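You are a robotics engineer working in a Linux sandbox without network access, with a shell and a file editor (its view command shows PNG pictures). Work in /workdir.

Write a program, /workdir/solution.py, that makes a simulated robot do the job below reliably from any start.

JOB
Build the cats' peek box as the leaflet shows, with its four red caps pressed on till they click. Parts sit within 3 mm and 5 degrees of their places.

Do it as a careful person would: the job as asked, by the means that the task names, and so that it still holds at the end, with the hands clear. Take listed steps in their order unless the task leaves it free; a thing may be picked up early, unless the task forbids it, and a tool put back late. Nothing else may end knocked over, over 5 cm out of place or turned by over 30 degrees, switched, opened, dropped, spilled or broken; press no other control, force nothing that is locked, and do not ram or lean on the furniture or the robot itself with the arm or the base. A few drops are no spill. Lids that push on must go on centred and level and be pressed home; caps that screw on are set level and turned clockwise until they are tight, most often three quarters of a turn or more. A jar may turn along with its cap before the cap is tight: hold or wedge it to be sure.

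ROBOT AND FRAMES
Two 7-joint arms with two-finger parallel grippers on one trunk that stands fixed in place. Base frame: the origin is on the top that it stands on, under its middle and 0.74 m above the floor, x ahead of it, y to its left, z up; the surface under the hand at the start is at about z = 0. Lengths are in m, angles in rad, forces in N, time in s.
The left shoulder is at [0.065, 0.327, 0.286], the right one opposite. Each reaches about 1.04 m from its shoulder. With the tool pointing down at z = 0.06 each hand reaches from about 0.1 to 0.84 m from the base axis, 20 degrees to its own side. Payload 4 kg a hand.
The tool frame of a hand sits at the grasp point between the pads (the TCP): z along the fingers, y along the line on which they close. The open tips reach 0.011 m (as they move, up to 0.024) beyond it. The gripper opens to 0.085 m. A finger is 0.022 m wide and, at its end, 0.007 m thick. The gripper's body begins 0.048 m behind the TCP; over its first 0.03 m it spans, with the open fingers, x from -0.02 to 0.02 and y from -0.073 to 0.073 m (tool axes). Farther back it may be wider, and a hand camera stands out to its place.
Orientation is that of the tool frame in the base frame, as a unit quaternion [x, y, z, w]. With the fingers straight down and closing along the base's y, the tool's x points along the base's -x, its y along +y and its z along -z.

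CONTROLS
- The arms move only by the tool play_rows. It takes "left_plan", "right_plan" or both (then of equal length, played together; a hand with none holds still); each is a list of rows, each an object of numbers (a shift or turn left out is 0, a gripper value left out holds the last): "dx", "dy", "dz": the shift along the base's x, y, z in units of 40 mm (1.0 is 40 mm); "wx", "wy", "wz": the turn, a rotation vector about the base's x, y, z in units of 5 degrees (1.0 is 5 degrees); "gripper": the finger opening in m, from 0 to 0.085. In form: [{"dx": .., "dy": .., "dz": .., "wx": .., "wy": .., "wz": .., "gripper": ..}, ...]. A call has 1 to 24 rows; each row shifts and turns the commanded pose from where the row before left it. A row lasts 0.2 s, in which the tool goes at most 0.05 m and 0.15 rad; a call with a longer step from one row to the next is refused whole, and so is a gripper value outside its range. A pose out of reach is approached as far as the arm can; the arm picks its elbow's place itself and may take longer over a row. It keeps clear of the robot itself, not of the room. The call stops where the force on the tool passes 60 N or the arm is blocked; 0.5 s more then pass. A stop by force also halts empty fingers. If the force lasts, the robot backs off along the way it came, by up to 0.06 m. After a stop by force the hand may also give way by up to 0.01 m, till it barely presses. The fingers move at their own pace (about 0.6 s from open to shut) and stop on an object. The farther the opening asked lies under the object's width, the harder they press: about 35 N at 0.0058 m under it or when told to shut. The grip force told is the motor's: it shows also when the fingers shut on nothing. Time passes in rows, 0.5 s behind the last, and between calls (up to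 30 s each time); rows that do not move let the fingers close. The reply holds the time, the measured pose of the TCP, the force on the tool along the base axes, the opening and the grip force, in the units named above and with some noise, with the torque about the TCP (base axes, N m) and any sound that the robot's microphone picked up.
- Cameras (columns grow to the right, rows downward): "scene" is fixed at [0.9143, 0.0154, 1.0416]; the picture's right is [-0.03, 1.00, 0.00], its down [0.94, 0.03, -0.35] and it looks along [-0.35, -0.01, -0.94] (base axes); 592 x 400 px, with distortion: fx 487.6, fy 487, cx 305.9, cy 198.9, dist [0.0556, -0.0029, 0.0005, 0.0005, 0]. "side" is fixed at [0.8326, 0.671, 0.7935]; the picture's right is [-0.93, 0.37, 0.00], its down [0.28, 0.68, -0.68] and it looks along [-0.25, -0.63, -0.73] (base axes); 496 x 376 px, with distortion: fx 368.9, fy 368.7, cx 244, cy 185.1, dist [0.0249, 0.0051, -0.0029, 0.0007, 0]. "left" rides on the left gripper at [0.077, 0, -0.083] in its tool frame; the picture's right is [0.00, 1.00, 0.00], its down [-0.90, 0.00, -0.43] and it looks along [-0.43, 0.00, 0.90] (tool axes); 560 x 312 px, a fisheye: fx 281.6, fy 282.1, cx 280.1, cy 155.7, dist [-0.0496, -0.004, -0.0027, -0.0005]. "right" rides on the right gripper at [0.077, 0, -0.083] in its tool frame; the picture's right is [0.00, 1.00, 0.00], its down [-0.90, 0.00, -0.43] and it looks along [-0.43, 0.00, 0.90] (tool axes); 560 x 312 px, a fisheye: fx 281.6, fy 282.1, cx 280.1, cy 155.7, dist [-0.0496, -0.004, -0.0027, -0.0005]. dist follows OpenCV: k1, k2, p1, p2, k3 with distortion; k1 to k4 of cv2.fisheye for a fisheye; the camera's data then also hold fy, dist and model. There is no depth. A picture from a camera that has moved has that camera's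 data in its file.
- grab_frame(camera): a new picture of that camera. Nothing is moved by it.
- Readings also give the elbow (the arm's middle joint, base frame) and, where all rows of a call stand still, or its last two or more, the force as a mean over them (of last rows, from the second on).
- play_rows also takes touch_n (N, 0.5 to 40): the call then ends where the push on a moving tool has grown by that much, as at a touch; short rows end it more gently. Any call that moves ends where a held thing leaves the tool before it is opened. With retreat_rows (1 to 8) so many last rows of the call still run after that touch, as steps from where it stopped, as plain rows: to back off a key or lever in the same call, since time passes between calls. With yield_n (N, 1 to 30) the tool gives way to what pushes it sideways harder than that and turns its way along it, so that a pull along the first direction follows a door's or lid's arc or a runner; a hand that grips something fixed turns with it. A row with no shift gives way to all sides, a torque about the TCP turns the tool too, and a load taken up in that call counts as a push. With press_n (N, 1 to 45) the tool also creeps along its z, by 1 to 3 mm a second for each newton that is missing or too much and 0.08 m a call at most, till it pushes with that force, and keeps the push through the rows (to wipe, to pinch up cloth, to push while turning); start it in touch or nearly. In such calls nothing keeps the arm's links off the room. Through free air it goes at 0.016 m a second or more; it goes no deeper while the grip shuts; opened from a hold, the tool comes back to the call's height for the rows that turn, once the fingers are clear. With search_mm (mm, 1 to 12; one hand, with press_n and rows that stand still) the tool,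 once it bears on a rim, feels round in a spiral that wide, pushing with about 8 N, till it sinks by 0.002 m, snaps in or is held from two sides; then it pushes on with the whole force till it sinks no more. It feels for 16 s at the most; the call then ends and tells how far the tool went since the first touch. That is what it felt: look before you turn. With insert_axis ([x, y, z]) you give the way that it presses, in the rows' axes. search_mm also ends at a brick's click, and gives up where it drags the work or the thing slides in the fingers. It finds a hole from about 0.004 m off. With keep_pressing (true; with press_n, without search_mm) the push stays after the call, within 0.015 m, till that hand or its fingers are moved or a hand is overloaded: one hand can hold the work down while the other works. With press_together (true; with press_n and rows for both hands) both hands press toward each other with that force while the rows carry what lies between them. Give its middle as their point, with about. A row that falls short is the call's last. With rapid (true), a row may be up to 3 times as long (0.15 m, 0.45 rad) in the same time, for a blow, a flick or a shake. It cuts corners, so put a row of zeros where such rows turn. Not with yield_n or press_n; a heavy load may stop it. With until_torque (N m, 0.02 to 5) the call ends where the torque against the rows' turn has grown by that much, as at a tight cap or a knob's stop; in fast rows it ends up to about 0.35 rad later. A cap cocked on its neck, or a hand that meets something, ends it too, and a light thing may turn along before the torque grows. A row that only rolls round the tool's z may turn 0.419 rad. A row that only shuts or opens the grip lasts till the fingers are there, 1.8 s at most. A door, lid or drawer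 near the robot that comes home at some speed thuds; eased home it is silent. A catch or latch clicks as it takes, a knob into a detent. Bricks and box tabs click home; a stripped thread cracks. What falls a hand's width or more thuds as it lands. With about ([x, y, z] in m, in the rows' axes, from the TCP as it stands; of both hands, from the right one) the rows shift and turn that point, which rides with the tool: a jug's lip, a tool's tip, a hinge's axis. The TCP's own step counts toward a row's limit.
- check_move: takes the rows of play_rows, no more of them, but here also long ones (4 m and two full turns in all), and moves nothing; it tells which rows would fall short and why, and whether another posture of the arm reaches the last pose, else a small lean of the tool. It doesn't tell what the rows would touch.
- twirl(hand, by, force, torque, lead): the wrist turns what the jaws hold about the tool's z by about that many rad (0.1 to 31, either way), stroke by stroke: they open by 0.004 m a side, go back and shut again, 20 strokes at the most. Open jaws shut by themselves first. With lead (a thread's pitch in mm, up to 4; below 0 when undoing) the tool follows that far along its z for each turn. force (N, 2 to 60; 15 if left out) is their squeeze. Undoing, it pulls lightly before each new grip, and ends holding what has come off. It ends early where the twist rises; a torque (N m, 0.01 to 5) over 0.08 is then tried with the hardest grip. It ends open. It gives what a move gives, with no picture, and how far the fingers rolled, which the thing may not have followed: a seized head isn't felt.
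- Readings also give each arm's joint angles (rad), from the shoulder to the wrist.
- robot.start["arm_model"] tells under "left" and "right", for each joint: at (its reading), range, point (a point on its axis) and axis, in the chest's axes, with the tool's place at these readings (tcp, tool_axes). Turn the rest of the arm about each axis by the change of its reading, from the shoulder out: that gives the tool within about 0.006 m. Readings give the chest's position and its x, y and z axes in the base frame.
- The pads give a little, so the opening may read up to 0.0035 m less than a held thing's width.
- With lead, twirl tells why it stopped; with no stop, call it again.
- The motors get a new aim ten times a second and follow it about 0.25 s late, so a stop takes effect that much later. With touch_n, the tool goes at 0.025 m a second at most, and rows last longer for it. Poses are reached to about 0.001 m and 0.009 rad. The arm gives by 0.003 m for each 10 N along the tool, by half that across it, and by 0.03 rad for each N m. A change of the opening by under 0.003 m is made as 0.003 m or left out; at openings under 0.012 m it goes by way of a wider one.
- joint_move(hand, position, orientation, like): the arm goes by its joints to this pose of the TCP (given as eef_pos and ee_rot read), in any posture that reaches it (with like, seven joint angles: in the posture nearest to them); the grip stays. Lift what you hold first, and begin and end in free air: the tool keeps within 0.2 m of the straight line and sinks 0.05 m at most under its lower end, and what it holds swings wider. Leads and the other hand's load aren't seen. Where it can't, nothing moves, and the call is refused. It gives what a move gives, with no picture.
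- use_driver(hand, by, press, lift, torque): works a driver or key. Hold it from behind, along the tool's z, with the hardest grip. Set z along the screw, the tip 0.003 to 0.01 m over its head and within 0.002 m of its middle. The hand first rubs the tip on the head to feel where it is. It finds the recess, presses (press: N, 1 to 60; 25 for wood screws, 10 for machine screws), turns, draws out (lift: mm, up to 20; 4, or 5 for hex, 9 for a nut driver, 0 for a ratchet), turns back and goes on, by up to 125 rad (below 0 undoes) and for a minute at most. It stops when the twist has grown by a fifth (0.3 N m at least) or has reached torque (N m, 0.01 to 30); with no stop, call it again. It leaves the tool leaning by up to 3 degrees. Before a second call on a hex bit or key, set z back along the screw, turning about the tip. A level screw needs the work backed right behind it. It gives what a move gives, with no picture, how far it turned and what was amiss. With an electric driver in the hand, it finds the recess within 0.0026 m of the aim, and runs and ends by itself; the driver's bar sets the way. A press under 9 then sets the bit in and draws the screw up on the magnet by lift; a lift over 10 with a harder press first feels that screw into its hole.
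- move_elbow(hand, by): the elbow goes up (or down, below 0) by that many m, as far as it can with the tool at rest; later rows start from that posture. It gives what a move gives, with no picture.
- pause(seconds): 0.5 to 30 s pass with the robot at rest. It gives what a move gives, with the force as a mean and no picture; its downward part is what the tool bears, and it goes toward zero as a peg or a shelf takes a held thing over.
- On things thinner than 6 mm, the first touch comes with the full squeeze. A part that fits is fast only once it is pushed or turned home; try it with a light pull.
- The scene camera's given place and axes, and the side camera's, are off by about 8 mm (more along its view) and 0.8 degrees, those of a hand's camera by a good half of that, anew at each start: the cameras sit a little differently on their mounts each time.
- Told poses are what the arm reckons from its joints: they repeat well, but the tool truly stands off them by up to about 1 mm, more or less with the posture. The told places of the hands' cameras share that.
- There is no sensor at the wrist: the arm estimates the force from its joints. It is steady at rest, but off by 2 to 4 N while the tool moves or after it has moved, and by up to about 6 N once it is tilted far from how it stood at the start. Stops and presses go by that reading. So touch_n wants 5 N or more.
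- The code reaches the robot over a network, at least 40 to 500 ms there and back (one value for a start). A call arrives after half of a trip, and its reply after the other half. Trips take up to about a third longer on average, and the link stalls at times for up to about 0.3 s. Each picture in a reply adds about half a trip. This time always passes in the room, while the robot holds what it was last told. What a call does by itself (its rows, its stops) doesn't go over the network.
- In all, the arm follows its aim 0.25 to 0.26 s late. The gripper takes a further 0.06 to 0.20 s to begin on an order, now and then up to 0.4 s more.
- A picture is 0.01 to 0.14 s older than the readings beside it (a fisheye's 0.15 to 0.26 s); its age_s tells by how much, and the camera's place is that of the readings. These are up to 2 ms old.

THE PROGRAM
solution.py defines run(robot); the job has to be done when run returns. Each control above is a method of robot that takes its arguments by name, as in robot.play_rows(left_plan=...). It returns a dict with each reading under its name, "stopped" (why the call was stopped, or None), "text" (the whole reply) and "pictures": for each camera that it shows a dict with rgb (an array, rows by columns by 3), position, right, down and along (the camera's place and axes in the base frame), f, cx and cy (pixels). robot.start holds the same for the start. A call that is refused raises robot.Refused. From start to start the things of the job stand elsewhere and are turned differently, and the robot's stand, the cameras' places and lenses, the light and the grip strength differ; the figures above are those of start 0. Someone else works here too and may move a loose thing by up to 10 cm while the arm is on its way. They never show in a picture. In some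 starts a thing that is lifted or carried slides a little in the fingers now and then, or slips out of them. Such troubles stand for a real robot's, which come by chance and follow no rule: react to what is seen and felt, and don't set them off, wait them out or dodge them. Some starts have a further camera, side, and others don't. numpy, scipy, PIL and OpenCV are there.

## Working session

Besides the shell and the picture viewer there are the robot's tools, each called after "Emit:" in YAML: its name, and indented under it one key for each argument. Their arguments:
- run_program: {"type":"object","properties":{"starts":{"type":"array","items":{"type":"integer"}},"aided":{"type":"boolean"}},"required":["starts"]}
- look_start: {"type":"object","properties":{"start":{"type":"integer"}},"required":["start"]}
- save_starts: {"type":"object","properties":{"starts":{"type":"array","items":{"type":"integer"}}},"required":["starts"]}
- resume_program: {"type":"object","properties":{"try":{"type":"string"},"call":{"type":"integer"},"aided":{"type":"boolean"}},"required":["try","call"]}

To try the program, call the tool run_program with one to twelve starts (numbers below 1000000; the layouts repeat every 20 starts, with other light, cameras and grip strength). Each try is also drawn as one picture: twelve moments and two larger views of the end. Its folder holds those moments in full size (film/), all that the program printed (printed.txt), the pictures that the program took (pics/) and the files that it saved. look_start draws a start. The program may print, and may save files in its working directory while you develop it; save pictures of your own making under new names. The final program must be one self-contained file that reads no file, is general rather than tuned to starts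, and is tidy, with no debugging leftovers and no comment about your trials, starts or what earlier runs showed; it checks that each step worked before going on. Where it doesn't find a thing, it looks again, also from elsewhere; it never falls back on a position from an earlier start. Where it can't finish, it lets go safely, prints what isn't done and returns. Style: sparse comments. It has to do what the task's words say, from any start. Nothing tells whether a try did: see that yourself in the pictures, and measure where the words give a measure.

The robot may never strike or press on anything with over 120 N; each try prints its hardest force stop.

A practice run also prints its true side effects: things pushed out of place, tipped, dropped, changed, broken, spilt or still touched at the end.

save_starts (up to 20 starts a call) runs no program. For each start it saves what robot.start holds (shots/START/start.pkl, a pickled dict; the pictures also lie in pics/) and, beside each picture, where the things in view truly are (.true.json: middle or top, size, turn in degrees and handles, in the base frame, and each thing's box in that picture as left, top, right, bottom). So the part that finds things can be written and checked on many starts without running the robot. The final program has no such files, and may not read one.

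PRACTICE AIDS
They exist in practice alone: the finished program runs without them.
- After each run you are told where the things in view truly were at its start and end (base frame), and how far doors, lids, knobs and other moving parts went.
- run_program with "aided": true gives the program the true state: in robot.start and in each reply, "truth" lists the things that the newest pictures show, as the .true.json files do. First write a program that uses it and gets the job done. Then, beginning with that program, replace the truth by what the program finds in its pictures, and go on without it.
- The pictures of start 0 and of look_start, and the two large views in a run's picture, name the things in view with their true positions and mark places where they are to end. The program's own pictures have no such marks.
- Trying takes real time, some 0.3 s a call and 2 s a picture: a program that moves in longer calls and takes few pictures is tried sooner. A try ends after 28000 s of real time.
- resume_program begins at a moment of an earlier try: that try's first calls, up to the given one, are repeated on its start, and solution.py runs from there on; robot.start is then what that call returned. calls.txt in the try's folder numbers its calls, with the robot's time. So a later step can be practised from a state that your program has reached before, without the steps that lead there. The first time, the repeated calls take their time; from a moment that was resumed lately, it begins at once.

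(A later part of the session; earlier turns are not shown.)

View /workdir/v.png

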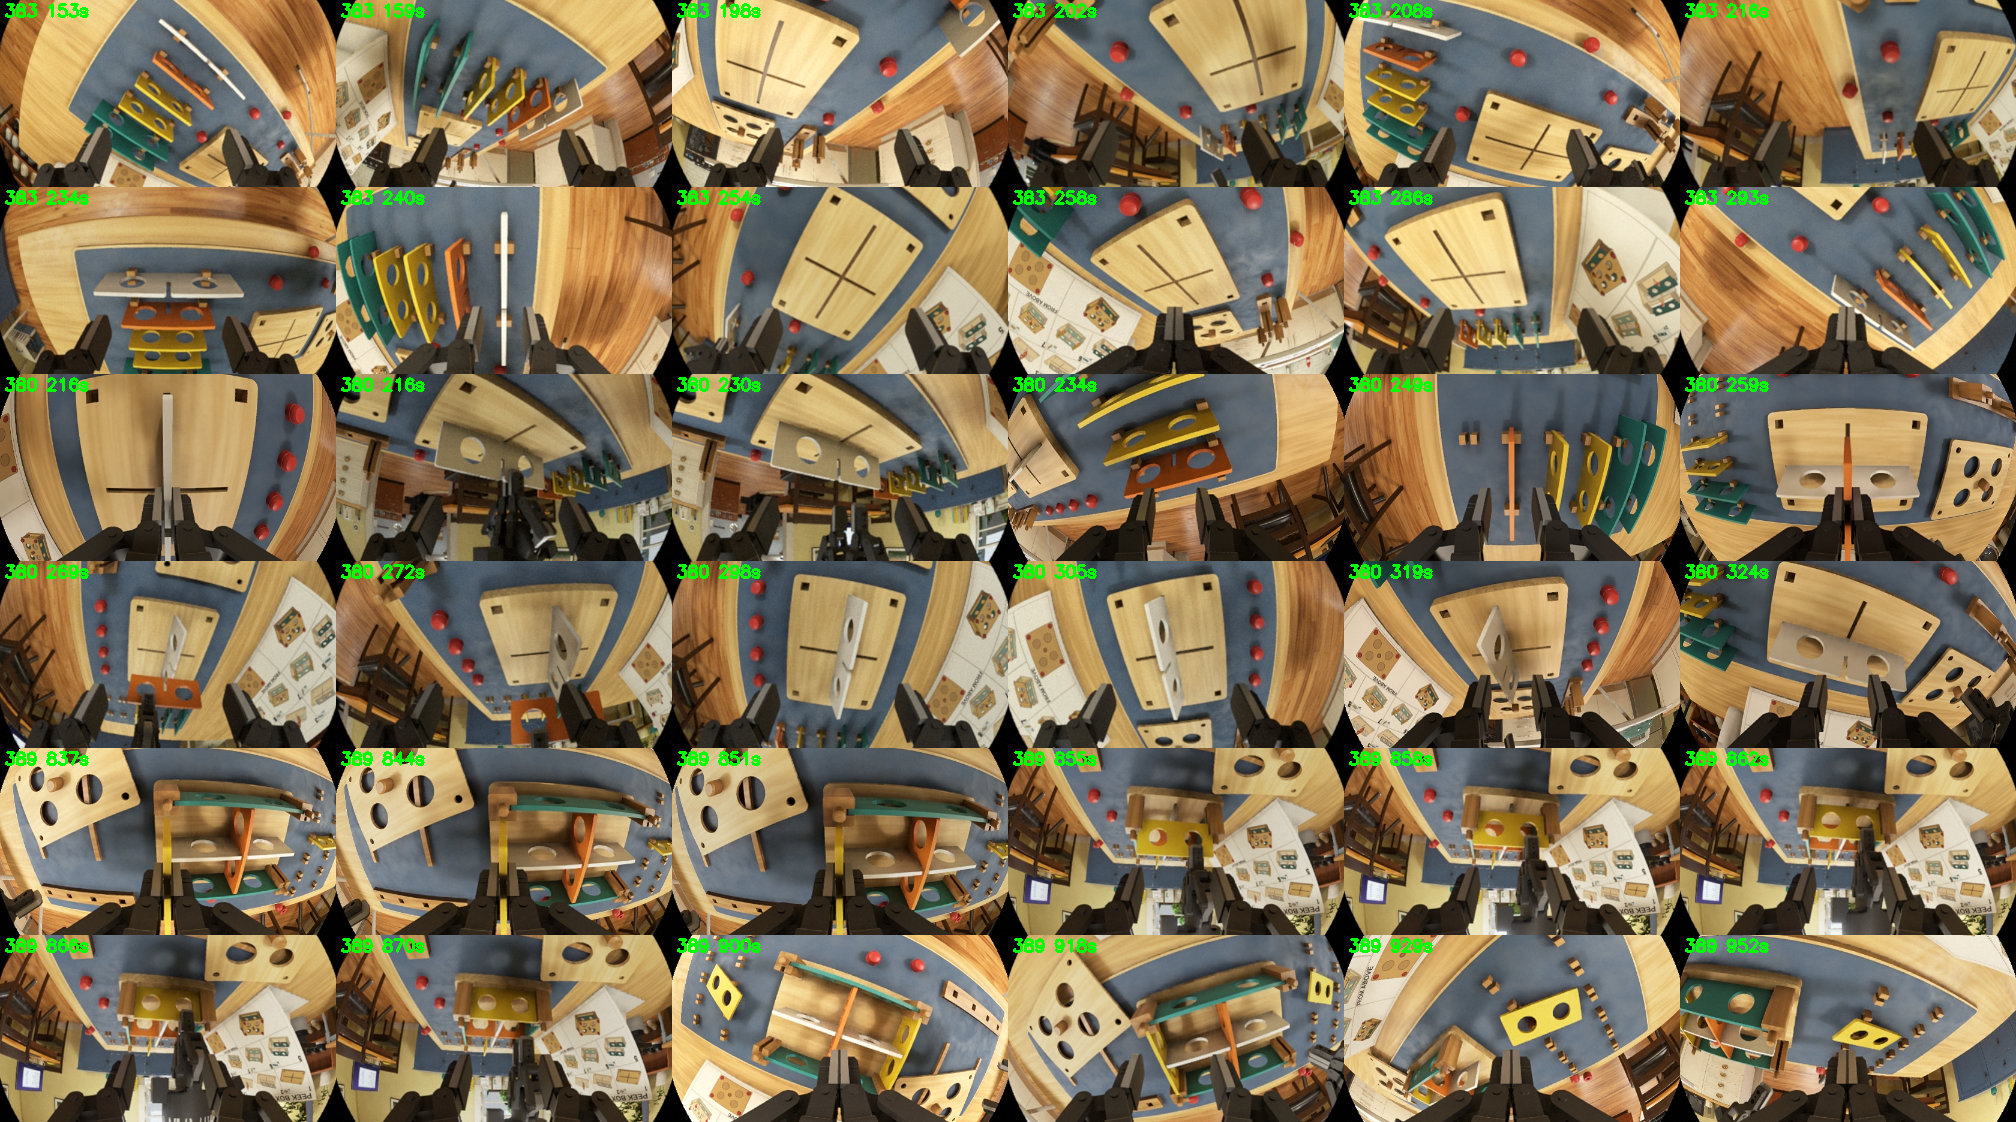

